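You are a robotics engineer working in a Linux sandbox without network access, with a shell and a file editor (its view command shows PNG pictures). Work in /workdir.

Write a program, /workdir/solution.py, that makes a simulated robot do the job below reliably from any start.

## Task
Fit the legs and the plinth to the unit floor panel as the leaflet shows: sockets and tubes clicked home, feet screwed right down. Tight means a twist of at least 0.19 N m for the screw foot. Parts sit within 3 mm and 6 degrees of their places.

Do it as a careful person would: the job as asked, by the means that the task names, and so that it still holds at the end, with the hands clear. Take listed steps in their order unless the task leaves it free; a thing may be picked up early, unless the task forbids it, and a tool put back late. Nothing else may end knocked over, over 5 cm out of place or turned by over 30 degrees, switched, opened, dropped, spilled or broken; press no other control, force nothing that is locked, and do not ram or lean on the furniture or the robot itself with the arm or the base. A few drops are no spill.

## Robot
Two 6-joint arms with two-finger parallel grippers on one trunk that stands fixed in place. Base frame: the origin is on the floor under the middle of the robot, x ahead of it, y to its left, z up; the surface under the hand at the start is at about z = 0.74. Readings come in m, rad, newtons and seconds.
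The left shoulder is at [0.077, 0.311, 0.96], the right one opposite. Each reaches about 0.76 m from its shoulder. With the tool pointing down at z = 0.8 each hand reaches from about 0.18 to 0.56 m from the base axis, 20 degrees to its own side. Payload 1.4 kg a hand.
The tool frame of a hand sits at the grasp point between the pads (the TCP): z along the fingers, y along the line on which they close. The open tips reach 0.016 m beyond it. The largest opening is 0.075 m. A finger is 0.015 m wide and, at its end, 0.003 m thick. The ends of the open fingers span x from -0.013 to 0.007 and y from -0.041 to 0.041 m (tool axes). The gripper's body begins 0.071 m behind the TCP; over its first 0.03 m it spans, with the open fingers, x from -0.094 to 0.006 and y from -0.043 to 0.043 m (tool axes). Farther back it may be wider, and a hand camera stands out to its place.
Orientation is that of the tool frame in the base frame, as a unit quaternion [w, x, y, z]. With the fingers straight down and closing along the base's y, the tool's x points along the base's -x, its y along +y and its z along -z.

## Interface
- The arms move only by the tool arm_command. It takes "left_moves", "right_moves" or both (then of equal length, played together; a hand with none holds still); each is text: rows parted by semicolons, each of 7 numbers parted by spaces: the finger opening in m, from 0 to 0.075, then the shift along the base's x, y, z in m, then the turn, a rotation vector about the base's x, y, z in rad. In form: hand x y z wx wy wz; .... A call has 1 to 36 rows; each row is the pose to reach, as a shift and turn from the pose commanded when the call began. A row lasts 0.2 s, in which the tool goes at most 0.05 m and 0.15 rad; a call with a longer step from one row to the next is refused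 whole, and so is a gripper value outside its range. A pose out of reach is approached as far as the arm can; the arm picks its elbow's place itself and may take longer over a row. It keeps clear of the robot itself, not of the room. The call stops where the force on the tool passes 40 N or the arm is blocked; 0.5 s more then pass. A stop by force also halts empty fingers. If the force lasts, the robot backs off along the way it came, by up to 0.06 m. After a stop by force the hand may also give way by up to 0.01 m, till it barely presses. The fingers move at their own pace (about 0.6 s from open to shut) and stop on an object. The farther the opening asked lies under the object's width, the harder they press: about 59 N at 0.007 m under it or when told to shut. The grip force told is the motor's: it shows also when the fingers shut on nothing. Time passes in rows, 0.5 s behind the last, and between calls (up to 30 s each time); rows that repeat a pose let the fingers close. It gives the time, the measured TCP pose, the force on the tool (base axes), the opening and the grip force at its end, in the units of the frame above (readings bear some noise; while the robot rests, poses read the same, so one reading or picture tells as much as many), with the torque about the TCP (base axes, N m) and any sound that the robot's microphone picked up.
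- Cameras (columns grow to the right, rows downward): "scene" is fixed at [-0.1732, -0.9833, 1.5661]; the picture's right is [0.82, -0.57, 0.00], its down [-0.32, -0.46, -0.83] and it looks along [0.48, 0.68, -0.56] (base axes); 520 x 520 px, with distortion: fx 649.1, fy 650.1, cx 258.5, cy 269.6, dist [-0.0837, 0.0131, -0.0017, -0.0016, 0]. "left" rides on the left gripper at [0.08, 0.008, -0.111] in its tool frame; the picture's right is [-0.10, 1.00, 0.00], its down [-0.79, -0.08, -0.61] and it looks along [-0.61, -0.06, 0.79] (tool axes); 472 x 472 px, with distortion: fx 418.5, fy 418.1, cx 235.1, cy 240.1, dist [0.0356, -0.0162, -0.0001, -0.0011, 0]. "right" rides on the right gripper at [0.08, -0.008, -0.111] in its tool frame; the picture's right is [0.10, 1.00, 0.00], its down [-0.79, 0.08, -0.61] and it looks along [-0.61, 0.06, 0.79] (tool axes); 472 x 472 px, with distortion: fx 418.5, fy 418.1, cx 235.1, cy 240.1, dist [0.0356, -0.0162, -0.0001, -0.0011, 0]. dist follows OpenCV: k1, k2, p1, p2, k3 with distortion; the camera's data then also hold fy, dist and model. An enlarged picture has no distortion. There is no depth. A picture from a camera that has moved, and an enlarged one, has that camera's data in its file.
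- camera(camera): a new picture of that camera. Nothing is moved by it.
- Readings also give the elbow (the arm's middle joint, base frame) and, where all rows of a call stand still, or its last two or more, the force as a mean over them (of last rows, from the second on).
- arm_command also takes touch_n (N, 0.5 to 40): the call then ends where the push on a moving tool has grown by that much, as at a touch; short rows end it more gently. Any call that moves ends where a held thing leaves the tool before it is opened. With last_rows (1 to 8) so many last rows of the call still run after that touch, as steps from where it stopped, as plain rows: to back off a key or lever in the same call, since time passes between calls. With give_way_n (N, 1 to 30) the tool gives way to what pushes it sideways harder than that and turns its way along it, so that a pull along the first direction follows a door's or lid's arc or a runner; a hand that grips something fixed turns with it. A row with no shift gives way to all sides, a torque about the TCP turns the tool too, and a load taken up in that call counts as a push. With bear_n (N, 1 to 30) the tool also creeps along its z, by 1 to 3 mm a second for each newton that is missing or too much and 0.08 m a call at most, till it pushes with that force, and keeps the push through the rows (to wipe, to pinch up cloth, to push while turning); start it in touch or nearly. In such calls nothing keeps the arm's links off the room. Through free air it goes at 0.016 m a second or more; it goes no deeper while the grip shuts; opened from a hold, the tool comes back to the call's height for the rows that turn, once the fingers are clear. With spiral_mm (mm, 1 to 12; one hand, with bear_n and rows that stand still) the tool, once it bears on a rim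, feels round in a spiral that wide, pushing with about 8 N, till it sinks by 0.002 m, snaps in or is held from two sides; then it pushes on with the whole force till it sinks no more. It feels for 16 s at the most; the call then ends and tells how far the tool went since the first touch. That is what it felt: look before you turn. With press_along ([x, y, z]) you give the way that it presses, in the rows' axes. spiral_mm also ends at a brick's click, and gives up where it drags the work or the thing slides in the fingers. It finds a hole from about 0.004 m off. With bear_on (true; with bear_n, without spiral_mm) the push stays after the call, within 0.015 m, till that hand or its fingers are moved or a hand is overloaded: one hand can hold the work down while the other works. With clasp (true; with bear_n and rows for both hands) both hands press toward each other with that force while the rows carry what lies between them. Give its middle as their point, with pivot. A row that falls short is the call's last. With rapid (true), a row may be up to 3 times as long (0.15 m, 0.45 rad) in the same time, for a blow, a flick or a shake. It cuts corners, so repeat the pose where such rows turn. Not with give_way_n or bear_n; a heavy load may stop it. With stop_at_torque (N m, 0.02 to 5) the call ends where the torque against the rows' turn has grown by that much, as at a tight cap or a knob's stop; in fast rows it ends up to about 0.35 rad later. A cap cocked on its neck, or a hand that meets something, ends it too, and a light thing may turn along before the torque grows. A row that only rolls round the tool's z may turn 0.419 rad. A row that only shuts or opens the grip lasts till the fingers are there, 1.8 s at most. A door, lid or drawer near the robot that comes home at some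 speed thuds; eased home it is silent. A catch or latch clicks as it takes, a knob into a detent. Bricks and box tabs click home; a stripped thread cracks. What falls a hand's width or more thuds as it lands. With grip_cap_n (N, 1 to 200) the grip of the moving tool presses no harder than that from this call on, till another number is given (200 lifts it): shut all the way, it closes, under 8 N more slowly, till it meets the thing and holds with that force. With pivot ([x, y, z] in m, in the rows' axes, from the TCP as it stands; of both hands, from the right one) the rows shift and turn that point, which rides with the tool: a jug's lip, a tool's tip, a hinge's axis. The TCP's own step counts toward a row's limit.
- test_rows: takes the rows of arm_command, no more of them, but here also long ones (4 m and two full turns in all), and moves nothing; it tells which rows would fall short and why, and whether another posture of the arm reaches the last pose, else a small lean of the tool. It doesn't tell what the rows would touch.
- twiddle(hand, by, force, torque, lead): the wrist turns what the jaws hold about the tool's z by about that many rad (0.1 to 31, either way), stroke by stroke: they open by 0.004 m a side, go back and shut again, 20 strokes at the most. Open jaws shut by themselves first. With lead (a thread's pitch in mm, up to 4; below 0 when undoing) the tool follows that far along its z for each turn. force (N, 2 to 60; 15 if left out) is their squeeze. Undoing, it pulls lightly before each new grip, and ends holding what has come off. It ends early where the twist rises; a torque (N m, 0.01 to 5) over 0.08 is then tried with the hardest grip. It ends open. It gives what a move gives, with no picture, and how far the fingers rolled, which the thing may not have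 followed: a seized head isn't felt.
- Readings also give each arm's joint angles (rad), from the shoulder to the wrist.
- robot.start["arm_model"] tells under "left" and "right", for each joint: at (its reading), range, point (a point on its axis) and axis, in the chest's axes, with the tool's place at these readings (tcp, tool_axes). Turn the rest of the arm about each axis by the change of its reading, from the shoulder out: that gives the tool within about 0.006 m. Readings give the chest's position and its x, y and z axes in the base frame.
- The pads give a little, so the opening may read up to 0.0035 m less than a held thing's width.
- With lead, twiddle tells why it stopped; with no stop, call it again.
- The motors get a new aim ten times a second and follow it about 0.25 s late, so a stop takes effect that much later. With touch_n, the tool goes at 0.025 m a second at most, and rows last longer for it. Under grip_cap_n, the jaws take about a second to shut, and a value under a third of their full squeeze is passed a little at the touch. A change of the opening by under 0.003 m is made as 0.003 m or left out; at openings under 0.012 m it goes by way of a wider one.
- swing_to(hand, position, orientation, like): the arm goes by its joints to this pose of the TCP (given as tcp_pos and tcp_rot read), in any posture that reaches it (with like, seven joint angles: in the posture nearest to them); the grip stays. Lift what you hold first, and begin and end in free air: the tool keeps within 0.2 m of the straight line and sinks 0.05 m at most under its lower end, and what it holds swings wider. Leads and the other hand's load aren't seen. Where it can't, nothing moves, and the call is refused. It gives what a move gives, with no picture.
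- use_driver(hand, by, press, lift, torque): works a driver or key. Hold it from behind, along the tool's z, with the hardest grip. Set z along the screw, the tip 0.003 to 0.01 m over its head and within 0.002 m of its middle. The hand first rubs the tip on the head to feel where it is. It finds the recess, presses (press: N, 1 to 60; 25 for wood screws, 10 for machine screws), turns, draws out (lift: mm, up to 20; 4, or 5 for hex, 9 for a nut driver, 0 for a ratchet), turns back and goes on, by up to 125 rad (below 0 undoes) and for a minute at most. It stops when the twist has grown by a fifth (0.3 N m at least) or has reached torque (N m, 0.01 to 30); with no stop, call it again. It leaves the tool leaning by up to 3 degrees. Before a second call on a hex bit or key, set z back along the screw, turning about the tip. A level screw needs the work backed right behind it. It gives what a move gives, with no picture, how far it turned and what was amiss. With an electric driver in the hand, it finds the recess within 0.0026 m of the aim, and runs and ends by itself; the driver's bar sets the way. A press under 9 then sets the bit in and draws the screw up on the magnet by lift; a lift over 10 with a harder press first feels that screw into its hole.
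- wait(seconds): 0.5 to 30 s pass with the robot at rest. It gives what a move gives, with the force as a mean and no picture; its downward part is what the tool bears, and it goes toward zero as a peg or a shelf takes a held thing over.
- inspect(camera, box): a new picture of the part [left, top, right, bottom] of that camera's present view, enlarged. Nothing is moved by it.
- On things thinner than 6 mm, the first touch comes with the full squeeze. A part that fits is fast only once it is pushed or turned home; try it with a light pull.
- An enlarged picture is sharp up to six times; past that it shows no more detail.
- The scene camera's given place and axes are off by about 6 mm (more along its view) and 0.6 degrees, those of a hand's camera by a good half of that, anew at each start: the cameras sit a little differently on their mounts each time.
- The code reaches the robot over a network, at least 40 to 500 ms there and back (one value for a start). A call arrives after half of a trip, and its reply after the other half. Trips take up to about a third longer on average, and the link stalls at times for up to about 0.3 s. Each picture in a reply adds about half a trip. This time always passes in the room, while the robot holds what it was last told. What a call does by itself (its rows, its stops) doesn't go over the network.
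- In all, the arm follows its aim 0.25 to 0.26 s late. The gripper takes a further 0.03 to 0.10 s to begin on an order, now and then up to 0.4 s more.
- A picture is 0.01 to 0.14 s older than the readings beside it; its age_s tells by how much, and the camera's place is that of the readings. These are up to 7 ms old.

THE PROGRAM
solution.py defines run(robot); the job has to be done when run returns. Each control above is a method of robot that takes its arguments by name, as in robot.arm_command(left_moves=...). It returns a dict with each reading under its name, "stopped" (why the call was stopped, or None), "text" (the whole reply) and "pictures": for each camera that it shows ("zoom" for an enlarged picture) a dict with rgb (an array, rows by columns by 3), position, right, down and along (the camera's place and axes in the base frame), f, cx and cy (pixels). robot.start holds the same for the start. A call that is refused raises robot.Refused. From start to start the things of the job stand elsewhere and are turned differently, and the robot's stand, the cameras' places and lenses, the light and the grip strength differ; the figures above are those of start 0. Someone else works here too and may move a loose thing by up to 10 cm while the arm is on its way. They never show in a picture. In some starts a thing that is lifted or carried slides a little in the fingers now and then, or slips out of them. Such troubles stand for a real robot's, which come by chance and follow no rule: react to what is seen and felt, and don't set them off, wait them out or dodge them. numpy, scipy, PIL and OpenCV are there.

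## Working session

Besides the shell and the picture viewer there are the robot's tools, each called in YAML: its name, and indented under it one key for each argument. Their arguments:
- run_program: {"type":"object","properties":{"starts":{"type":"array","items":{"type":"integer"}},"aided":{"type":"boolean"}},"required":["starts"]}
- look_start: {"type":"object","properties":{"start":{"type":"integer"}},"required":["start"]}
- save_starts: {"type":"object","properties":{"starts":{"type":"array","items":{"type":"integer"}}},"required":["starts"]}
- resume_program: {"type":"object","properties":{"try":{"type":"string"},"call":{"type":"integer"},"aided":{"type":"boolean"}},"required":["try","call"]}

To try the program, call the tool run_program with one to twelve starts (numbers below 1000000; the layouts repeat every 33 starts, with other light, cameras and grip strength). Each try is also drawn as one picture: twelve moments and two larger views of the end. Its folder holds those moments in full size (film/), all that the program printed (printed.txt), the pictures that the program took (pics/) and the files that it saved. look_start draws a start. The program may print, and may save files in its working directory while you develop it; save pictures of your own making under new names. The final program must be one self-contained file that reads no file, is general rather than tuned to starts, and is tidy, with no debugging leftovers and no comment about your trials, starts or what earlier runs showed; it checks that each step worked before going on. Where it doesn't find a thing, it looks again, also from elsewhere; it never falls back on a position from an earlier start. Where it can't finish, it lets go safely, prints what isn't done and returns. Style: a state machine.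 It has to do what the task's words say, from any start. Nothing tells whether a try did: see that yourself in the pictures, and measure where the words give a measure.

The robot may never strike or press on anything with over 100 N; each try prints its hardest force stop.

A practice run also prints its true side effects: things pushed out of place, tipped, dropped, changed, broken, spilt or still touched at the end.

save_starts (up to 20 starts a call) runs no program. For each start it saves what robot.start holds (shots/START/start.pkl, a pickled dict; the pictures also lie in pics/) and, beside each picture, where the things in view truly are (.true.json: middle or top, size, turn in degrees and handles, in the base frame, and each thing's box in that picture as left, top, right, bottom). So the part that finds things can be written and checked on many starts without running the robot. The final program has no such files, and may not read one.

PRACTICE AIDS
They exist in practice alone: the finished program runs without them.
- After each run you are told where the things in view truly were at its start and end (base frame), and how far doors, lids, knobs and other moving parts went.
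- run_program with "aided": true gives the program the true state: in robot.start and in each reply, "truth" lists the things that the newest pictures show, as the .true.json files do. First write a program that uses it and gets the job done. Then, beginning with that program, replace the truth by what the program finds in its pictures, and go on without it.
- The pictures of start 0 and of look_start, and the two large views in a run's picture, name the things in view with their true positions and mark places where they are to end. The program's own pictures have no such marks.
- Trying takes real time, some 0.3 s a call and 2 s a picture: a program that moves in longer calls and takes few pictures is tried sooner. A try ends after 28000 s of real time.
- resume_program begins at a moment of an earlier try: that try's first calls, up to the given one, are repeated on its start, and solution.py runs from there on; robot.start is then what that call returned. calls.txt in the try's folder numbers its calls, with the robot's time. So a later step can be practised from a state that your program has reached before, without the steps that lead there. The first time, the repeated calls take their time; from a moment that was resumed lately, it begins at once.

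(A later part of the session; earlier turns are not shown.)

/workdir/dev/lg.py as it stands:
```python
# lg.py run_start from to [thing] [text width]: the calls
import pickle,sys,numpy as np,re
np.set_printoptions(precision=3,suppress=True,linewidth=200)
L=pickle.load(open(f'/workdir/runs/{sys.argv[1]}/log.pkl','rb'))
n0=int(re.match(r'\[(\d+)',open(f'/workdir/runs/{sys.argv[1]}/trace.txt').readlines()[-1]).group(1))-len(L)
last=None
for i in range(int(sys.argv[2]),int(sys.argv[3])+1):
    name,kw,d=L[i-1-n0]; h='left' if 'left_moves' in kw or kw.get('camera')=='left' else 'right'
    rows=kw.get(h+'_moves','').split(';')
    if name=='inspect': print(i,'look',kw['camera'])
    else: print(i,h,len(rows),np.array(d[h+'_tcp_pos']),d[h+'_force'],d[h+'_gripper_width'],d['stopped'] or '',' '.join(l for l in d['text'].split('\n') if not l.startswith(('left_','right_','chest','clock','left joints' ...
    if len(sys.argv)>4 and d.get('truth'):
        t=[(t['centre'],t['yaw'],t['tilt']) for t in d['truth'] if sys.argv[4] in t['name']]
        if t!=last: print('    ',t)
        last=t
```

```bash
cd /workdir && cp -r src src_038 && cat src/55_grips.py src/70_handling.py
```

```text
# ---------------------------------------------------------------- grips, and the moves that bring a part to its seat

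PAD = np.array([-0.003, 0.0, 0.008])
YAWS = spin("z", np.arange(0, 360, 10) * DEG)
LIFT = 0.02
HOVER = 0.008
FUSSY = 5.0
DRAG_OPENING = 0.056


def across(heights, tilts, width, pad=PAD, rolls=0, yaws=0, drawback=0.0):
    """Grips that close across a thing's axis at these heights: tool poses as the fingers come, tool poses once the
    thing has settled between them, the thing's widths, and what speaks against each."""
    heights, tilts, rolls = np.broadcast_arrays(heights, tilts, rolls)
    coming, settled = (shift(z=heights) @ pointing(yaws * DEG, tilts * DEG) @ spin("z", roll * DEG) @ shift(*-np.array(pad))
                       for roll in (rolls, 0))
    return coming, settled, np.full(len(tilts), width), drawback + np.abs(rolls) / 10


def grips_on(kind):
    """The grips on a kind of part, in its frame; the poses are laid out as turns about its axis by styles."""
    gentle, steep, under = np.arange(-40, 61, 5), np.arange(70, 121, 10), np.arange(130, 231, 10)
    raised = 0.003 * np.minimum(np.abs(gentle) / 25, 1)
    if kind is SOCKET:
        families = [across(0.0225 + raised, gentle, 0.042), across(0.016, np.r_[steep, -steep, -50, -60], 0.042),
                    across(0.004, under, 0.056)]
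    elif kind is TUBE:
        families = [across(*grid([0.025, 0.05, 0.075], np.arange(0, 360, 10)), 0.032)]
    elif kind is CLIP:
        families = [across(0.0115 + raised, gentle, 0.042)]
    else:
        families = [across(0.032, np.r_[gentle, steep, -steep, -50, -60], 0.055), across(0.028, under, 0.055)]
        for height, pad, rolls, drawback in ((0.0335, (-0.005, 0, 0.014), (0, -14, 14), 1), (0.035, (-0.009, 0, 0.019), (0, -14, 14), 3),
                                             (0.033, (-0.004, 0, 0.011), (-28, 28, -40, 40), 1)):
            tilts, rolls, yaws = grid((50, 54, 57, 60), rolls, (0, 5))
            families.append(across(height, tilts, 0.055, pad, rolls, yaws, drawback))
    coming, settled, widths, drawbacks = (np.concatenate(column) for column in zip(*families))
    return YAWS[:, None] @ coming, YAWS[:, None] @ settled, widths, drawbacks


GRIPS = {kind: grips_on(kind) for kind in SEATS}


def opening_for(width):
    return np.clip(width + 0.022, 0.05, OPEN)


def way_out(tools, rise):
    """The tool poses above, along the faces of the pads, and farther out, to look from."""
    up = UP - axis_of(tools, "y") * tools[..., 2, 1:2]
    back = up - axis_of(tools, "z")
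    risen = moved(tools, rise * up)
    return risen, moved(risen, 0.04 * back / np.maximum(norm(back), 0.1)[..., None])


def effort(arm, tools, rise, things, openings, fussy=1.0, spare=1.0):
    """How awkward it is to work at the tool poses and to come and go; infinite where there is too little to spare."""
    costs = np.full(tools.shape[:-2], np.inf)
    able = (arm.solve(tools)[1] > 0.03 * spare) & (tools[..., 2, 2] < 0)
    tools, openings = tools[able], np.broadcast_to(openings, able.shape)[able]
    joints, room = arm.solve(np.array([tools, *way_out(tools, rise)]))
    room, balls = room.min(0), balls_of(arm, joints, openings)
    below = room_around(*balls, [thing for thing in things if thing.kind.tone == "wood"]).min(0)
    beside = room_around(*balls, [thing for thing in things if thing.kind.tone != "wood"], 0).min(0)
    cost = (fussy * (lean_of(tools @ spin("x", np.pi)) ** 2 + 3 * tools[:, 2, 1] ** 2) + 0.1 * norm(joints[0, :, 4:]) ** 2
            + 0.03 / np.maximum(room, 0.01) + 2 * np.maximum(1 - below / 0.008, 0) ** 2 + 2 * np.maximum(1 - beside / 0.011, 0) ** 2)
    costs[able] = np.where((room > 0.03 * spare) & (np.minimum(below, beside) > 0.004 * spare - 0.003), cost, np.inf)
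    return costs


class Station:
    """A pose at which a part is taken or left, with the effort of each grip (arms by turns by styles).

    role: "seat", "rest", "source", or "cramped source", where the fingers open only a little wider than the part and
    may brush its neighbours. Grips with a drawback serve only to fetch a part from its source.
    """

    def __init__(self, arms, part, things, role):
        self.pose, self.final, cramped = part.pose, role == "seat", role == "cramped source"
        rise, fussy = (SEATS[part.kind][1] + HOVER, FUSSY) if self.final else (LIFT, 1.0)
        coming, settled, widths, drawbacks = GRIPS[part.kind]
        plain = drawbacks == 0
        styles = plain | role.endswith("source")
        self.openings = widths + 0.011 if cramped else opening_for(widths)
        self.taking = np.full((len(arms),) + coming.shape[:2], np.inf)
        self.taking[..., styles] = drawbacks[styles] + [
            effort(arm, part.pose @ coming[:, styles], rise, things + [part], self.openings[styles] - 0.003 * cramped, fussy,
                   1 - 0.7 * cramped) for arm in arms]
        alike = np.argmin(norm((settled[0, :, None] - coming[0, plain]).reshape(len(widths), -1, 16)), 1)
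        self.leaving = self.taking if part.kind is CLIP else self.taking.min(1, keepdims=True)[..., alike] + lean_of(part.pose)


class Move:
    """The easiest way to bring a part from one station to another in one grip."""

    def __init__(self, arms, part, start, end):
        costs = start.taking + end.leaving
        hand, turn, style = np.unravel_index(np.argmin(costs), costs.shape)
        coming, settled, widths, _ = GRIPS[part.kind]
        self.grip, self.hold = coming[turn, style], settled[turn, style]
        self.width, self.opening = widths[style], start.openings[style]
        self.cost, self.arm, self.part, self.goal, self.final = costs.min(), arms[hand], part, end.pose, end.final


def free_spots(arms, panel, things):
    """A few places on the panel and on the table where there is room to leave a part."""
    x, y = grid(np.arange(-0.14, 0.2, 0.02), np.arange(-0.6, 0.61, 0.02))
    spots = np.c_[x + panel[0, 3], y + panel[1, 3], np.full(len(x), TABLE)]
    inward = np.min(PANEL.pieces[0].half[:2] - np.abs(place(inverse(panel), spots)[:, :2]), 1)
    spots[inward > 0.055, 2] = panel[2, 3]
    room = np.full(len(spots), 0.09)
    for thing in things:
        heights = (0.005, 0.03) if thing.kind is not PANEL else (0.012,)
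        gaps = np.min([piece.distance(place(inverse(thing.pose), spots + height * UP))
                       for piece in thing.kind.pieces for height in heights], 0)
        room = np.minimum(room, np.where((thing.kind is PANEL) & (inward > 0.055), 1, gaps))
    room[norm(spots[:, None] - place(panel, HOLES)).min(1) < 0.045] = 0
    wishes = [(0.4, 0.0)] + [arm.base[:2] + (out, 0) for arm in arms for out in (0.3, 0.48)]
    best = {int(np.argmax(np.where(room > 0.04, 4 * room - norm(spots[:, :2] - wish), -9))) for wish in wishes}
    return [spots[k] for k in sorted(best) if room[k] > 0.04]


def rests_at(kind, spots, tilts):
    """Poses in which a part may be left at the spots."""
    return [kind.resting(*spot, turn * DEG, tilt * DEG) for spot in spots for tilt in tilts
            for turn in (range(0, 360, 60) if kind is CLIP or tilt % 180 else [0])]


def plan_move(arms, parts, seat, panel, things, role):
    """The first move of the easiest way to bring one of the parts to the seat, by way of rests where need be; or None."""
    kind = parts[0].kind
    goal = Station(arms, Thing(kind, seat), things, "seat")
    starts = [Station(arms, part, [thing for thing in things if thing is not part], role) for part in parts]
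    stations, onward, ways = [goal], [0.0], []
    spots = free_spots(arms, panel, things)
    for tilts, enough in (((), 0.0), ((0,), 1.8), (kind.rests[1:-1] or kind.rests[1:], 4.0)):
        if ways and ways[0][0] < goal.leaving.min() + enough:
            break
        stations += [Station(arms, Thing(kind, pose), things, "rest") for pose in rests_at(kind, spots, tilts)]
        steps = np.array([[np.min(start.taking + end.leaving) + 0.7 for end in stations] for start in stations])
        onward = np.append(0, np.full(len(stations) - 1, np.inf))
        for _ in range(3):
            onward = np.minimum(onward, (steps + onward).min(1))
        moves = [(Move(arms, part, start, end), rest) for part, start in zip(parts, starts) for end, rest in zip(stations, onward)]
        ways = sorted(((move.cost + rest, move) for move, rest in moves if move.cost + rest < np.inf), key=lambda way: way[0])
    return ways[0][1] if ways else None


def plan_drag(arms, tubes, things):
    """The easiest way to draw a lying tube sideways with the open fingers held high, from where they can't get round it:
    the arm, and its tool poses at the start and the end; or None."""
    ways = []
    for tube, arm, sign in itertools.product(tubes, arms, (1, -1)):
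        others = [thing for thing in things if thing is not tube]
        by = 0.025 * sign * np.cross(UP, axis_of(tube.pose, "z"))
        line = place(tube.pose, np.outer(np.linspace(0, 0.1, 11), UP))
        before, after = (room_around(line + share * by, 0.0, others, 0)[()] for share in (0, 1))
        if lean_of(tube.pose) > 1 and after > before + 0.008:
            tilts, turns = grid(np.arange(-20, 51, 10) * DEG, (0, np.pi))
            along = np.arctan2(*axis_of(tube.pose, "z")[1::-1])
            starts = shift(*tube.middle + 0.017 * UP) @ pointing(along + turns, tilts) @ shift(*-PAD)
            ends = moved(starts, 1.5 * by)
            costs = sum(effort(arm, tools, LIFT, others, DRAG_OPENING, spare=0.3) for tools in (starts, ends)) - 50 * after
            ways.append((costs.min(), arm, starts[np.argmin(costs)], ends[np.argmin(costs)]))
    best = min(ways, key=lambda way: way[0], default=(np.inf,))
    return best[1:] if best[0] < np.inf else None
# ---------------------------------------------------------------- taking and leaving a part

def relocate(rig, view, part, least=0.45):
    """Takes the part's pose from a close view."""
    others = in_front(rig.obstacles(part), view, part.middle)
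    fit = best_fit([view], part.kind, part.pose, freedom(part, 0.004), others)
    if part.kind is CLIP:
        turned = [Fit([view], CLIP, fit.pose @ spin("z", turn * DEG), freedom(part, 0.004), (10, 6, 3, 2), others)
                  for turn in range(20, 360, 20)]
        fit = max([fit] + turned, key=lambda other: other.matched + 6 * (other is fit))
    say("  relocate", part.kind.name, (between(part.pose, fit.pose) * 1e3).round(0), fit.matched, round(fit.share, 2))  # dev
    keep("relocate", view, [Thing(part.kind, fit.pose)])  # dev
    if fit.share < (least if part.kind.tone == "black" else 0.3):
        raise Setback(f"the {part.kind.name} is not where it was", part.middle)
    part.pose = fit.pose


def sight_load(rig, arm, *other_holds):
    """Takes a picture, and from it how the load sits in the fingers."""
    view, load = rig.look(arm), arm.load
    others = [thing for thing in rig.things if thing.kind.tone == load.kind.tone]
    fit = max((best_fit([view], load.kind, view.tool @ hold, [0.002] * 3 + [0.02] * 3, others, origin(view.tool))
               for hold in (load.pose,) + other_holds), key=lambda fit: fit.matched)
    say("  in hand", (between(view.tool @ load.pose, fit.pose) * 1e3).round(1), fit.matched, round(fit.share, 2))  # dev
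    keep("hand", view, [Thing(load.kind, fit.pose)])  # dev
    if fit.share > 0.3:
        load.pose = inverse(view.tool) @ fit.pose
    return view


def reach_for(rig, arm, tool):
    """Lowers the open hand to the pose, where it may brush something."""
    above = way_out(tool, LIFT)[0]
    for _ in range(3):
        rig.slide(arm, above)
        rig.settle(arm, above, 0.003)
        arm.push = np.zeros(6)
        rig.slide(arm, tool, step=0.007)
        rig.settle(arm, tool, 0.002)
        say("  reach", (between(tool, arm.tool) * 1e3).round(1))  # dev
        if norm(origin(tool) - origin(arm.tool)) < 0.0045:
            return
        rig.slide(arm, way_out(arm.tool, LIFT)[0], hold=0)
        arm.push = None
    raise Setback(f"something is in the {arm.name} hand's way", origin(tool))


def take(rig, move):
    """Picks the part up. Returns False, with the part left alone, if a close look calls for another plan."""
    arm, part = move.arm, move.part
    arm.opening = move.opening
    rig.travel(arm, arm.solve(way_out(part.pose @ move.grip, LIFT)[1])[0])
    view, planned = rig.look(arm), part.pose
    relocate(rig, view, part)
    change, tool = between(planned, part.pose), part.pose @ move.grip
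    if (part.kind is TUBE and tell_ends(part, [view], rig.obstacles(part)) or norm(change[:3]) > 0.008
            or norm(change[3:]) > 12 * DEG or arm.solve(tool)[1] < 0.005):
        return False
    reach_for(rig, arm, tool)
    rig.set_jaws({arm: 0.0})
    say("  shut", round(arm.width, 4), (between(tool, arm.tool) * 1e3).round(1), arm.force)  # dev
    if not move.width - 0.006 < arm.width < move.width + 0.004:
        let_go(rig, arm, move.opening, LIFT)
        raise Setback(f"the {part.kind.name} was missed", part.middle)
    aside = inverse(arm.tool) @ tool
    aside[1, 3] = 0.0
    rig.things.remove(part)
    arm.load, arm.held_width, part.pose = part, arm.width, aside @ inverse(move.hold)
    risen = moved(arm.tool, (LIFT + 0.005) * UP)
    rig.slide(arm, risen, hold=0)
    arm.push = None
    rig.slide(arm, way_out(risen, 0)[1])
    sight_load(rig, arm, *[aside @ inverse(move.grip)] * (not np.allclose(move.grip, move.hold)))
    return True


def drag(rig, arm, start, end):
    """Draws a thing along between the open fingers."""
    arm.opening = DRAG_OPENING
    rig.travel(arm, arm.solve(way_out(start, LIFT)[1])[0])
    reach_for(rig, arm, start)
    rig.slide(arm, end, step=0.003)
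    let_go(rig, arm, DRAG_OPENING, LIFT)


def let_go(rig, arm, opening, rise):
    """Opens the fingers and draws the hand clear."""
    arm.load = None
    rig.set_jaws({arm: opening})
    risen, out = way_out(arm.tool, rise)
    rig.slide(arm, risen, hold=0)
    arm.push = None
    rig.slide(arm, out)


def best_tool(rig, arm, poses, rise, fussy):
    """The easiest tool pose that puts the load at one of the poses, turned about its axis if it is round; or None."""
    turns = YAWS[:1] if arm.load.kind is CLIP else spin("z", np.arange(0, 360, 5) * DEG)
    tools = (np.reshape(poses, (-1, 1, 4, 4)) @ turns @ inverse(arm.load.pose)).reshape(-1, 4, 4)
    costs = effort(arm, tools, rise, rig.things, opening_for(arm.held_width), fussy, 0.2)
    return tools[np.argmin(costs)] if np.isfinite(costs).any() else None


def set_down(rig, arm, rest=None):
    """Leaves the load at a pose in which it rests; or else wherever and however that is easiest."""
    part = arm.load
    tool = None if rest is None else best_tool(rig, arm, rest, LIFT, 1.0)
    if tool is None:
        tool = best_tool(rig, arm, rests_at(part.kind, free_spots(rig.arms, rig.panel.pose, rig.things), part.kind.rests), LIFT, 1.0)
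    if tool is None:
        raise Setback(f"no place for the {part.kind.name}")
    rest = tool @ part.pose
    rig.travel(arm, arm.solve(way_out(tool, LIFT)[1])[0])
    sight_load(rig, arm)
    tool = rest @ inverse(part.pose)
    rig.slide(arm, moved(tool, LIFT * UP), moved(tool, 0.01 * UP))
    arm.push = np.zeros(6)
    rig.slide(arm, moved(tool, -0.004 * UP), step=0.004)
    say("  down", (between(tool, arm.tool) * 1e3).round(1), arm.force)  # dev
    part.pose = moved(rest, (origin(arm.tool @ part.pose) - origin(rest)) * (1, 1, 0))
    rig.things.append(part)
    let_go(rig, arm, opening_for(arm.held_width), LIFT)
```

```bash
cd /workdir && cat src/30_things.py; for s in 4 23 27; do echo == $s; grep -nE "MOVE screw|MOVE foot|SETBACK|DRAG" runs/035_start$s/trace.txt | cut -c1-150 | tail -22; done
```

```text
# ---------------------------------------------------------------- the things, as sets of convex pieces

class Piece:
    """A box in the frame of its thing, given in mm."""

    def __init__(self, xs, ys, zs):
        bounds = np.array([xs, ys, zs]) / 1000
        self.centre, self.half = bounds.mean(1), np.abs(bounds[:, 1] - bounds[:, 0]) / 2
        self.corners = self.skin = self.centre + self.half * list(itertools.product((-1, 1), repeat=3))

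    def beyond(self, offset):
        return offset - self.half

    def distance(self, points):
        beyond = self.beyond(np.abs(points - self.centre))
        return norm(np.maximum(beyond, 0)) + np.minimum(beyond.max(-1), 0)


class Drum(Piece):
    """An upright cylinder; foot and crown say how far in and how far along its two rims are cut back."""

    def __init__(self, radius, low, high, x=0, y=0, foot=(0.6, 0.6), crown=(0.6, 0.6)):
        super().__init__((x - radius, x + radius), (y - radius, y + radius), (low, high))
        around = np.c_[np.cos(np.arange(40) * np.pi / 20), np.sin(np.arange(40) * np.pi / 20)]
        rings = [(radius - foot[0], low), (radius, low + foot[1]), (radius, high - crown[1]), (radius - crown[0], high)]
        self.corners = np.vstack([np.c_[r * around + (x, y), np.full(40, z)] for r, z in rings]) / 1000
        self.skin = self.corners[40:120:5]

    def beyond(self, offset):
        return np.stack([norm(offset[..., :2]) - self.half[0], offset[..., 2] - self.half[2]], -1)


class Kind:
    """A sort of thing. looks: the parts of it whose outlines show in pictures; rests: the tilts at which it lies still."""

    def __init__(self, name, tone, pieces, rests=(0,), looks=None):
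        self.name, self.tone, self.pieces, self.rests, self.looks = name, tone, pieces, rests, looks or [self]
        self.corners = np.vstack([piece.corners for piece in pieces])
        self.middle = (self.corners.min(0) + self.corners.max(0)) / 2
        self.radius = norm(self.corners - self.middle).max()
        self.skin = np.vstack([piece.skin for piece in pieces])

    def resting(self, x, y, floor, yaw=0.0, tilt=0.0):
        """The pose on a floor, with the middle over x, y."""
        pose = spin("z", yaw) @ spin("y", tilt) @ shift(*-self.middle)
        return moved(pose, (x, y, floor - place(pose, self.corners)[:, 2].min()))


class Thing:
    def __init__(self, kind, pose):
        self.kind, self.pose = kind, pose
        self.seat, self.home, self.turned, self.vote = None, False, 0.0, 0.0

    @property
    def middle(self):
        return place(self.pose, self.kind.middle[None])[0]


# Panel: origin in the middle of its top, y to the plinth side. Socket: origin under the flange. Tube: origin at the
# closed end. Foot: origin at the end of the thread. Clip: origin under the ring, y to the eye. Plinth: origin in the
# middle of its face's lower edge, pins toward -y.
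HOLES = np.array([(-0.105, 0.048, 0), (0.105, 0.048, 0), (-0.105, -0.075, 0), (0.105, -0.075, 0)])
HOLE_RADIUS = 0.0075
PANEL = Kind("panel", "wood", [Piece((-150, 150), (-115, 115), (-18, 0))])
HOLDER = Kind("holder", "wood", [Piece((-80, 80), (-80, 80), (-22, 0))])
SOCKET = Kind("socket", "black", [Drum(7, -12, 0), Drum(28, 0, 3.2, foot=(0, 0), crown=(0, 0)),
                                  Drum(21.1, 3, 24, crown=(1, 1))], (0, 30, 109, 180))
TUBE = Kind("tube", "black", [Drum(16, 0, 100)], (0, 90))
FOOT = Kind("foot", "black", [Drum(11.9, 0, 16, foot=(1.8, 1.8)), Drum(16, 16, 27),
                              Drum(27.2, 26.5, 40, foot=(0.2, 0.2), crown=(7, 1.6))], (0, 59, 90, 180))
CLIP = Kind("clip", "grey", [Drum(20.8, 0, 16, foot=(0.2, 0.2), crown=(0.2, 0.2)), Piece((-5, 5), (19, 31), (0, 16)),
                             Drum(7.75, 0, 16, y=37, foot=(0.2, 0.2), crown=(0.2, 0.2))])
BRACKETS = Kind("brackets", "pale", [piece for x in (-105, 105) for piece in (
    Piece((x - 11, x + 11), (-1.5, 0), (38, 64)), Piece((x - 4.8, x + 4.8), (-14.3, 0), (41.5, 51)),
    Drum(3, 26.3, 42, x, -9.5, foot=(1.2, 1.5)))])
BOARD = Kind("board", "navy", [Piece((-150, 150), (0, 16), (0, 120))])
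PLINTH = Kind("plinth", "navy", BOARD.pieces + BRACKETS.pieces, looks=[BOARD, BRACKETS])
# How high over the panel each part sits when it is home, and how far it has then gone in.
SEATS = {SOCKET: (0.0, 0.012), TUBE: (0.0048, 0.0192), CLIP: (0.024, 0.0808), FOOT: (0.0888, 0.016)}
THREAD_LENGTH, THREAD_PITCH = 0.009, 0.003
PLINTH_SEAT = shift(y=0.0945)
PLATFORM = Kind("platform", None, [Piece((-110, 165), (-425, 425), (700, 835)), Drum(35, 830, 1600, x=-70),
                                   Drum(55, 830, 1000, 60, -300), Drum(55, 830, 1000, 60, 300)])
UNSEEN = Kind("unseen things", None, [Piece((150, 1100), (-800, 800), (700, 885)), Piece((640, 1100), (-800, 800), (700, 1100))])
UNSEEN_WALL = Kind("unseen wall", None, [Piece((-400, 1100), (590, 800), (700, 1600))])
ROOM = Kind("walls and leaflet", None, [Piece((-900, 700), (745, 900), (0, 900)), Piece((520, 700), (-900, 900), (0, 900)),
                                        Piece((295, 520), (-230, 230), (0, 80)), Piece((335, 520), (-230, 230), (0, 330))])
== 4
223:[436 795s] MOVE foot 0 left [0.42 0.46 0.76] 1 tilt 20 final 1.1000
267:[528 1007s] MOVE foot 1 right [ 0.5  -0.36  0.76] 1 tilt 25 final 1.5000
318:[633 1238s] MOVE foot 2 right [ 0.69 -0.2   0.76] 0 tilt 40 ('rest', array([0.49, 0.03, 0.76]), 0) 1.2000
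320:[635 1245s] SETBACK take the foot is not where it was
324:[672 1316s] MOVE foot 2 right [ 0.69 -0.29  0.76] 58 tilt 30 ('rest', array([0.37, 0.29, 0.74]), 0) 3.7000
332:[695 1371s] MOVE foot 2 left [0.37 0.3  0.76] 0 tilt 5 final 0.2000
377:[779 1570s] MOVE foot 3 left [0.78 0.31 0.76] 0 tilt 57 ('rest', array([ 0.36, -0.31,  0.74]), 0) 7.2000
382:[790 1599s] SETBACK take a part slipped out of the left hand
386:[824 1663s] SETBACK choose no foot can be brought to its seat
390:[874 1784s] SETBACK choose no foot can be brought to its seat
394:[922 1896s] SETBACK choose no foot can be brought to its seat
398:[972 2006s] SETBACK choose no foot can be brought to its seat
402:[1022 2125s] SETBACK choose no foot can be brought to its seat
406:[1070 2240s] SETBACK choose no foot can be brought to its seat
== 23
221:[451 818s] MOVE foot 0 right [ 0.63 -0.37  0.76] 0 tilt 25 final 1.4000
263:[546 1024s] MOVE foot 1 left [0.55 0.32 0.76] 0 tilt 10 ('rest', array([0.36, 0.09, 0.74]), 0) 0.2000
270:[562 1054s] MOVE foot 1 right [0.36 0.09 0.76] 0 tilt 10 final 0.5000
314:[648 1253s] MOVE foot 2 left [0.7  0.07 0.76] 0 tilt 45 ('rest', array([ 0.46, -0.15,  0.76]), 0) 1.8000
321:[668 1290s] MOVE foot 2 right [ 0.47 -0.15  0.78] 0 tilt 5 final 0.3000
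360:[741 1468s] SETBACK choose no foot is in sight
364:[786 1549s] MOVE foot 3 right [ 0.73 -0.31  0.76] 0 tilt 60 ('rest', array([ 0.46, -0.15,  0.76]), 0) 11.5000
368:[797 1592s] SETBACK take the foot was missed
372:[837 1669s] SETBACK choose no foot can be brought to its seat
376:[887 1797s] SETBACK choose no foot can be brought to its seat
380:[933 1904s] SETBACK choose no foot can be brought to its seat
384:[983 2028s] SETBACK choose no foot can be brought to its seat
388:[1031 2145s] SETBACK choose no foot can be brought to its seat
== 27
169:[358 683s] SETBACK insert no free way for the right arm
201:[418 826s] MOVE foot 0 right [ 0.52 -0.38  0.76] 0 tilt 20 final 0.9000
203:[421 837s] SETBACK take the foot is not where it was
207:[452 902s] MOVE foot 0 right [ 0.47 -0.45  0.76] 0 tilt 20 final 0.9000
245:[523 1091s] MOVE foot 1 right [ 0.62 -0.35  0.76] 0 tilt 20 ('rest', array([0.46, 0.04, 0.76]), 0) 0.5000
252:[543 1130s] MOVE foot 1 left [0.46 0.04 0.78] 0 tilt 25 final 1.4000
309:[656 1365s] MOVE foot 2 left [0.69 0.44 0.76] 0 tilt 40 ('rest', array([0.48, 0.47, 0.74]), 0) 1.3000
316:[673 1395s] MOVE foot 2 left [0.48 0.47 0.76] 0 tilt 10 final 0.4000
358:[748 1577s] MOVE foot 3 left [0.73 0.3  0.76] 0 tilt 45 final 4.0000
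385:[793 1657s] SETBACK screw the foot is not in its tube
389:[826 1724s] MOVE foot 3 right [ 0.57 -0.09  0.76] 180 tilt 40 ('rest', array([ 0.35, -0.28,  0.77]), 90) 6.1000
391:[829 1753s] SETBACK take the foot is not where it was
395:[862 1818s] MOVE foot 3 right [ 0.57 -0.08  0.76] 180 tilt 40 ('rest', array([ 0.35, -0.28,  0.77]), 90) 6.4000
397:[865 1849s] SETBACK take the foot is not where it was
401:[902 1922s] MOVE foot 3 right [ 0.57 -0.09  0.76] 180 tilt 40 ('rest', array([ 0.35, -0.28,  0.77]), 90) 4.8000
403:[905 1945s] SETBACK take the foot is not where it was
407:[938 2012s] MOVE foot 3 right [ 0.57 -0.09  0.76] 180 tilt 40 ('rest', array([ 0.35, -0.28,  0.77]), 90) 6.2000
409:[941 2044s] SETBACK take the foot is not where it was
413:[974 2114s] MOVE foot 3 right [ 0.57 -0.09  0.76] 180 tilt 40 ('rest', array([ 0.35, -0.28,  0.77]), 90) 6.3000
415:[977 2143s] SETBACK take the foot is not where it was
419:[1010 2211s] MOVE foot 3 right [ 0.57 -0.09  0.76] 180 tilt 40 ('rest', array([ 0.35, -0.28,  0.77]), 90) 6.5000
421:[1013 2243s] SETBACK take the foot is not where it was
```

```bash
cd /workdir && sed -n 376,386p runs/035_start4/trace.txt | cut -c1-170; python3 dev/lg.py 035_start4 779 792 foot 170 | cut -c1-230; echo; sed -n 360,372p runs/035_start23/trace.txt | cut -c1-170;  python3 dev/lg.py 035_start23 786 799 foot 170 | cut -c1-230
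```

```text
[779 1570s]   TRUE screw foot [ 0.3 -0.4  0.2] yaw 59 tilt 0 panel [0.495, 0.034] -96.0000
[779 1570s] MOVE foot 3 left [0.78 0.31 0.76] 0 tilt 57 ('rest', array([ 0.36, -0.31,  0.74]), 0) 7.2000
[781 1585s]   relocate foot [ -2.  -3.  -0. -10. -12.   0.] 94 0.9000
[787 1595s]   reach [ 0.2 -1.7 -1.   1.4  0.1 -1.5]
[788 1596s]   shut 0.0540 [ 0.7 -1.6 -0.1  1.5 -1.9 -1.5] [-2.5 -0.5  0.3]
[790 1599s]   ! arm_command stopped in row 1 (left hand): the held thing left the tool; the commanded pose is now the measured one | stopped in row 1 (left hand): the hel
[790 1599s] SETBACK take a part slipped out of the left hand
[795 1611s]   find_panel 2 [-6.7 -0.3  0.   0.   0.   0.4] 0.8700
[824 1663s]   former []
[824 1663s] survey 14 0 missing [('foot', 59)]
[824 1663s] SETBACK choose no foot can be brought to its seat
779 look left
     [([0.779, 0.306, 0.76], 58.0, 0), ([0.431, 0.146, 0.867], -37.0, 0), ([0.552, 0.133, 0.867], -168.0, 0), ([0.531, -0.075, 0.867], 145.0, 0)]
780 left 26 [0.745 0.312 0.825] [0.5, 0.3, 2.1] 0.0749  
781 look left
782 left 6 [0.762 0.299 0.788] [-13.7, 0.5, 2.5] 0.0749  
783 left 3 [0.763 0.302 0.788] [-13.6, -1.1, 2.6] 0.0749  
784 left 3 [0.765 0.299 0.791] [-16.3, 0.1, 2.5] 0.0749  
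785 left 5 [0.768 0.31  0.772] [-13.3, -2.0, 4.5] 0.0749  
786 left 3 [0.771 0.307 0.776] [12.8, 1.4, -3.7] 0.0749  
787 left 3 [0.77  0.304 0.776] [-2.8, 0.4, -3.1] 0.0749  
788 left 1 [0.77  0.304 0.776] [-2.5, -0.5, 0.3] 0.054  
     [([0.78, 0.307, 0.76], 58.0, 0), ([0.431, 0.146, 0.867], -37.0, 0), ([0.552, 0.133, 0.867], -168.0, 0), ([0.531, -0.075, 0.867], 145.0, 0)]
789 left 3 [0.768 0.305 0.793] [6.8, 1.2, -3.6] 0.0547  
     [([0.779, 0.307, 0.762], 58.0, 19), ([0.431, 0.146, 0.867], -37.0, 0), ([0.552, 0.133, 0.867], -168.0, 0), ([0.531, -0.075, 0.867], 145.0, 0)]
790 left 6 [0.768 0.306 0.798] [1.0, 0.3, -0.2] 0.0 stopped in row 1 (left hand): the held thing left the tool; the commanded pose is now the measured one stopped in row 1 (left hand): the held thing left the tool; the commanded p
     [([0.835, 0.324, 0.76], 155.0, 58), ([0.431, 0.146, 0.867], -37.0, 0), ([0.552, 0.133, 0.867], -168.0, 0), ([0.531, -0.075, 0.867], 145.0, 0)]
791 left 20 [0.249 0.393 1.019] [3.7, 1.1, 2.2] 0.0  
     [([0.844, 0.326, 0.76], 168.0, 58), ([0.431, 0.146, 0.867], -37.0, 0), ([0.552, 0.133, 0.867], -168.0, 0), ([0.531, -0.075, 0.867], 145.0, 0)]
792 right 15 [ 0.32  -0.072  0.865] [1.1, 0.4, 3.0] 0.0749  

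[741 1468s] SETBACK choose no foot is in sight
[745 1476s]   find_panel 2 [-0.5  0.7  0.   0.   0.   1.2] 0.8200
[786 1549s]   former [('plinth', np.float64(0.83))]
[786 1549s] survey 20 0 missing [('plinth', 1), ('foot', 0)]
[786 1549s] MOVE foot 3 right [ 0.73 -0.31  0.76] 0 tilt 60 ('rest', array([ 0.46, -0.15,  0.76]), 0) 11.5000
[789 1581s]   relocate foot [-1. -1. -0. 23. -2.  0.] 106 0.9400
[793 1587s]   reach [ 0.3 -1.5  1.  -7.2  0.8 -5.6]
[794 1588s]   shut 0.0000 [ 1.7 -1.8  5.5 -7.8 -5.6 -6.7] [-6.6  1.1 -1.3]
[797 1592s] SETBACK take the foot was missed
[805 1611s]   find_panel 3 [ 0.3  1.4  0.   0.   0.  -8.7] 0.8300
[837 1669s]   former [('foot', np.float64(0.01))]
[837 1669s] survey 15 0 missing [('foot', 59)]
[837 1669s] SETBACK choose no foot can be brought to its seat
786 look left
     [([0.388, -0.045, 0.867], -74.0, 0), ([0.51, -0.041, 0.867], -42.0, 0), ([0.518, -0.25, 0.867], 52.0, 0), ([0.731, -0.305, 0.76], 79.0, 0)]
787 left 12 [0.255 0.399 1.024] [4.0, 0.7, 2.4] 0.0748  
788 right 24 [ 0.689 -0.331  0.82 ] [-10.2, 3.7, 1.3] 0.0658  
789 look right
790 right 6 [ 0.712 -0.317  0.79 ] [-14.5, 3.9, 1.8] 0.0658  
791 right 5 [ 0.719 -0.322  0.773] [7.0, -1.5, 2.3] 0.0658  
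792 right 3 [ 0.721 -0.32   0.775] [9.8, -2.7, -4.2] 0.0658  
793 right 3 [ 0.721 -0.322  0.779] [11.7, -3.6, -2.7] 0.0658  
794 right 1 [ 0.722 -0.322  0.783] [-6.6, 1.1, -1.3] 0.0  
     [([0.388, -0.045, 0.867], -74.0, 0), ([0.51, -0.041, 0.867], -42.0, 0), ([0.518, -0.25, 0.867], 52.0, 0), ([0.773, -0.248, 0.76], 30.0, 58)]
795 right 1 [ 0.723 -0.322  0.783] [3.6, -1.9, -1.4] 0.0658  
     [([0.388, -0.045, 0.867], -74.0, 0), ([0.51, -0.041, 0.867], -42.0, 0), ([0.518, -0.25, 0.867], 52.0, 0), ([0.767, -0.25, 0.76], 32.0, 58)]
796 right 2 [ 0.711 -0.32   0.794] [12.4, -3.9, -2.3] 0.0658  
797 right 6 [ 0.69  -0.337  0.823] [11.3, -2.6, -2.2] 0.0658  
798 right 8 [ 0.657 -0.35   0.865] [9.9, -1.8, -2.9] 0.0658  
799 right 14 [ 0.352 -0.329  0.972] [4.0, -2.5, 1.5] 0.0658  
```

```bash
cd /workdir && sed -n 358,392p runs/035_start27/trace.txt | cut -c1-190; cat dev/layouts.py | head -30
```

```text
[748 1577s] MOVE foot 3 left [0.73 0.3  0.76] 0 tilt 45 final 4.0000
[751 1589s]   relocate foot [ -2.  -1.  -1.   5. -11.   0.] 101 0.9800
[754 1594s]   reach [-1.4  0.6 -1.1 -0.2  2.1 -1. ]
[755 1596s]   shut 0.0535 [-1.6 -1.2 -1.7 -0.2  3.1 -3.7] [-4.8  0.8  2.5]
[758 1599s]   in hand [ 1.9  0.5 -1.4 -1.7 -2.8 -1.3] 82 0.8500
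[758 1599s]   fitting tilt 45
[761 1611s]   in hand [ 0.6 -0.5 -0.2 -4.  -6.5 -1.7] 78 0.8000
[763 1611s]   panel [ 3.3 19.6  1.8 -0.9 -1.   3.6] 25 0.5400
[763 1611s]   sight side seat 162 0.9600 held 67 0.7500 [2.9 1.4 0.3] meas [ 0.9 30.1 -2.5] upd [ 3.5 17.9  3.4] sd [1.  2.9 1.6]
[763 1611s]   sight own  seat 1 0.0200 held 71 0.7300 [-1.1  0.1  0. ] meas [ -2.5 -20.4  -4.2] upd [0. 0. 0.] sd [1.  2.9 1.6]
[764 1614s]   hover [1.7 3. ] [ 0.3 -1.2  1.3 -1.3 -0.9  0.9]
[767 1616s]   panel [ 3.9 19.2  2.3 -0.6 -1.1  3.4] 22 0.4900
[767 1616s]   sight side seat 192 0.9200 held 31 0.6600 [ 0.5 -0.3 -0. ] meas [-3.3  8.6 -5.7] upd [-2.   2.9 -1.9] sd [0.6 2.3 1.4]
[767 1616s]   peck aim [ 3.  -7.8] at [ 8.5 -9. ] sunk 0.6000 [ 2.5 -1.2  3.2]
[768 1619s]   slide aim [-6.3 -7. ] at [ 0.6 -8.4] sunk 1.0000 [ 9.  -4.4  1.1]
[769 1621s]   slide aim [-13.7  -7.5] at [-8.5 -6.7] sunk 0.0000 [ 8.1 -3.6  0.7]
[772 1624s]   in hand [ -0.9   1.    0.3 -32.  -14.5   0.6] 67 0.6900
[774 1624s]   panel [ 3.1 19.7  1.7 -1.  -0.8  3.3] 29 0.5300
[774 1624s]   sight side seat 160 0.9500 held 53 0.9300 [1.1 0.4 0. ] meas [-2.   8.5 -2.4] upd [-0.7  1.8  0.4] sd [0.5 1.2 0.7]
[774 1624s]   sight own  seat 42 0.6600 held 66 0.6700 [-1.  -0.2 -0. ] meas [ 8.7 -8.3 -4.8] upd [-0.3 -0.8 -0.2] sd [0.6 0.7 0.5]
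[775 1627s]   hover [-0.7 -1.1] [-0.6  1.  -0.9  0.9  0.6 -0.8]
[776 1629s]   peck aim [-13.3 -36. ] at [-13.1 -36.6] sunk 6.9000 [-0.7 -0.6  2.8]
[777 1631s]   lowered 6.5000 [-1.7 -0.3  1.9]
[781 1635s]   TRUE screw foot [  0.  121.4  -8.8] yaw 114 tilt 0 panel [0.454, 0.061] -4.0000
[781 1635s]   strokes right 80 tilt 35
[784 1643s]   foot [ 0.9  1.2  0.1  0.  -0.   0. ] 2 0.0300
[789 1651s]   reach [-1.4  0.8 -1.3 -3.4  4.1  2.2]
[793 1657s] SETBACK screw the foot is not in its tube
[798 1671s]   find_panel 2 [ 3.4 20.8  0.   0.   0.  -5.2] 0.9400
[826 1724s]   former [('plinth', np.float64(0.76))]
[826 1724s] survey 13 0 missing [('plinth', 1), ('foot', 180)]
[826 1724s] MOVE foot 3 right [ 0.57 -0.09  0.76] 180 tilt 40 ('rest', array([ 0.35, -0.28,  0.77]), 90) 6.1000
[829 1753s]   relocate foot [-1. -1.  0.  1. -6.  0.] 32 0.3100
[829 1753s] SETBACK take the foot is not where it was
[834 1768s]   find_panel 2 [-1.6  0.   0.   0.   0.   6.7] 0.8900
import json
def layout(s):
    seen = {}
    for f in sorted(glob.glob(f'/workdir/shots/{s}/pics/*.true.json'), key=lambda f: 'scene' not in f):
        d = json.load(open(f)); d = d if isinstance(d, list) else d.get('things', d)
        for t in d: seen.setdefault((t['name'], tuple(np.round(t['centre'], 2))), t)
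    truth = list(seen.values()); tp = true_things(truth, 'panel')[0]
    panel = shift(*tp['centre'][:2], 0.758) @ spin('z', tp['yaw'] * DEG)
    return panel, things_from_truth(truth, panel), truth
def fake_rig(s):
    class R: start = pickle.load(open(f'/workdir/shots/{s}/start.pkl', 'rb'))
    rig = Rig(R); panel, things, truth = layout(s)
    rig.things = [Thing(PLATFORM, shift()), Thing(ROOM, shift(*origin(panel)[:2], TABLE)), Thing(PANEL, panel)] + things
    return rig
```

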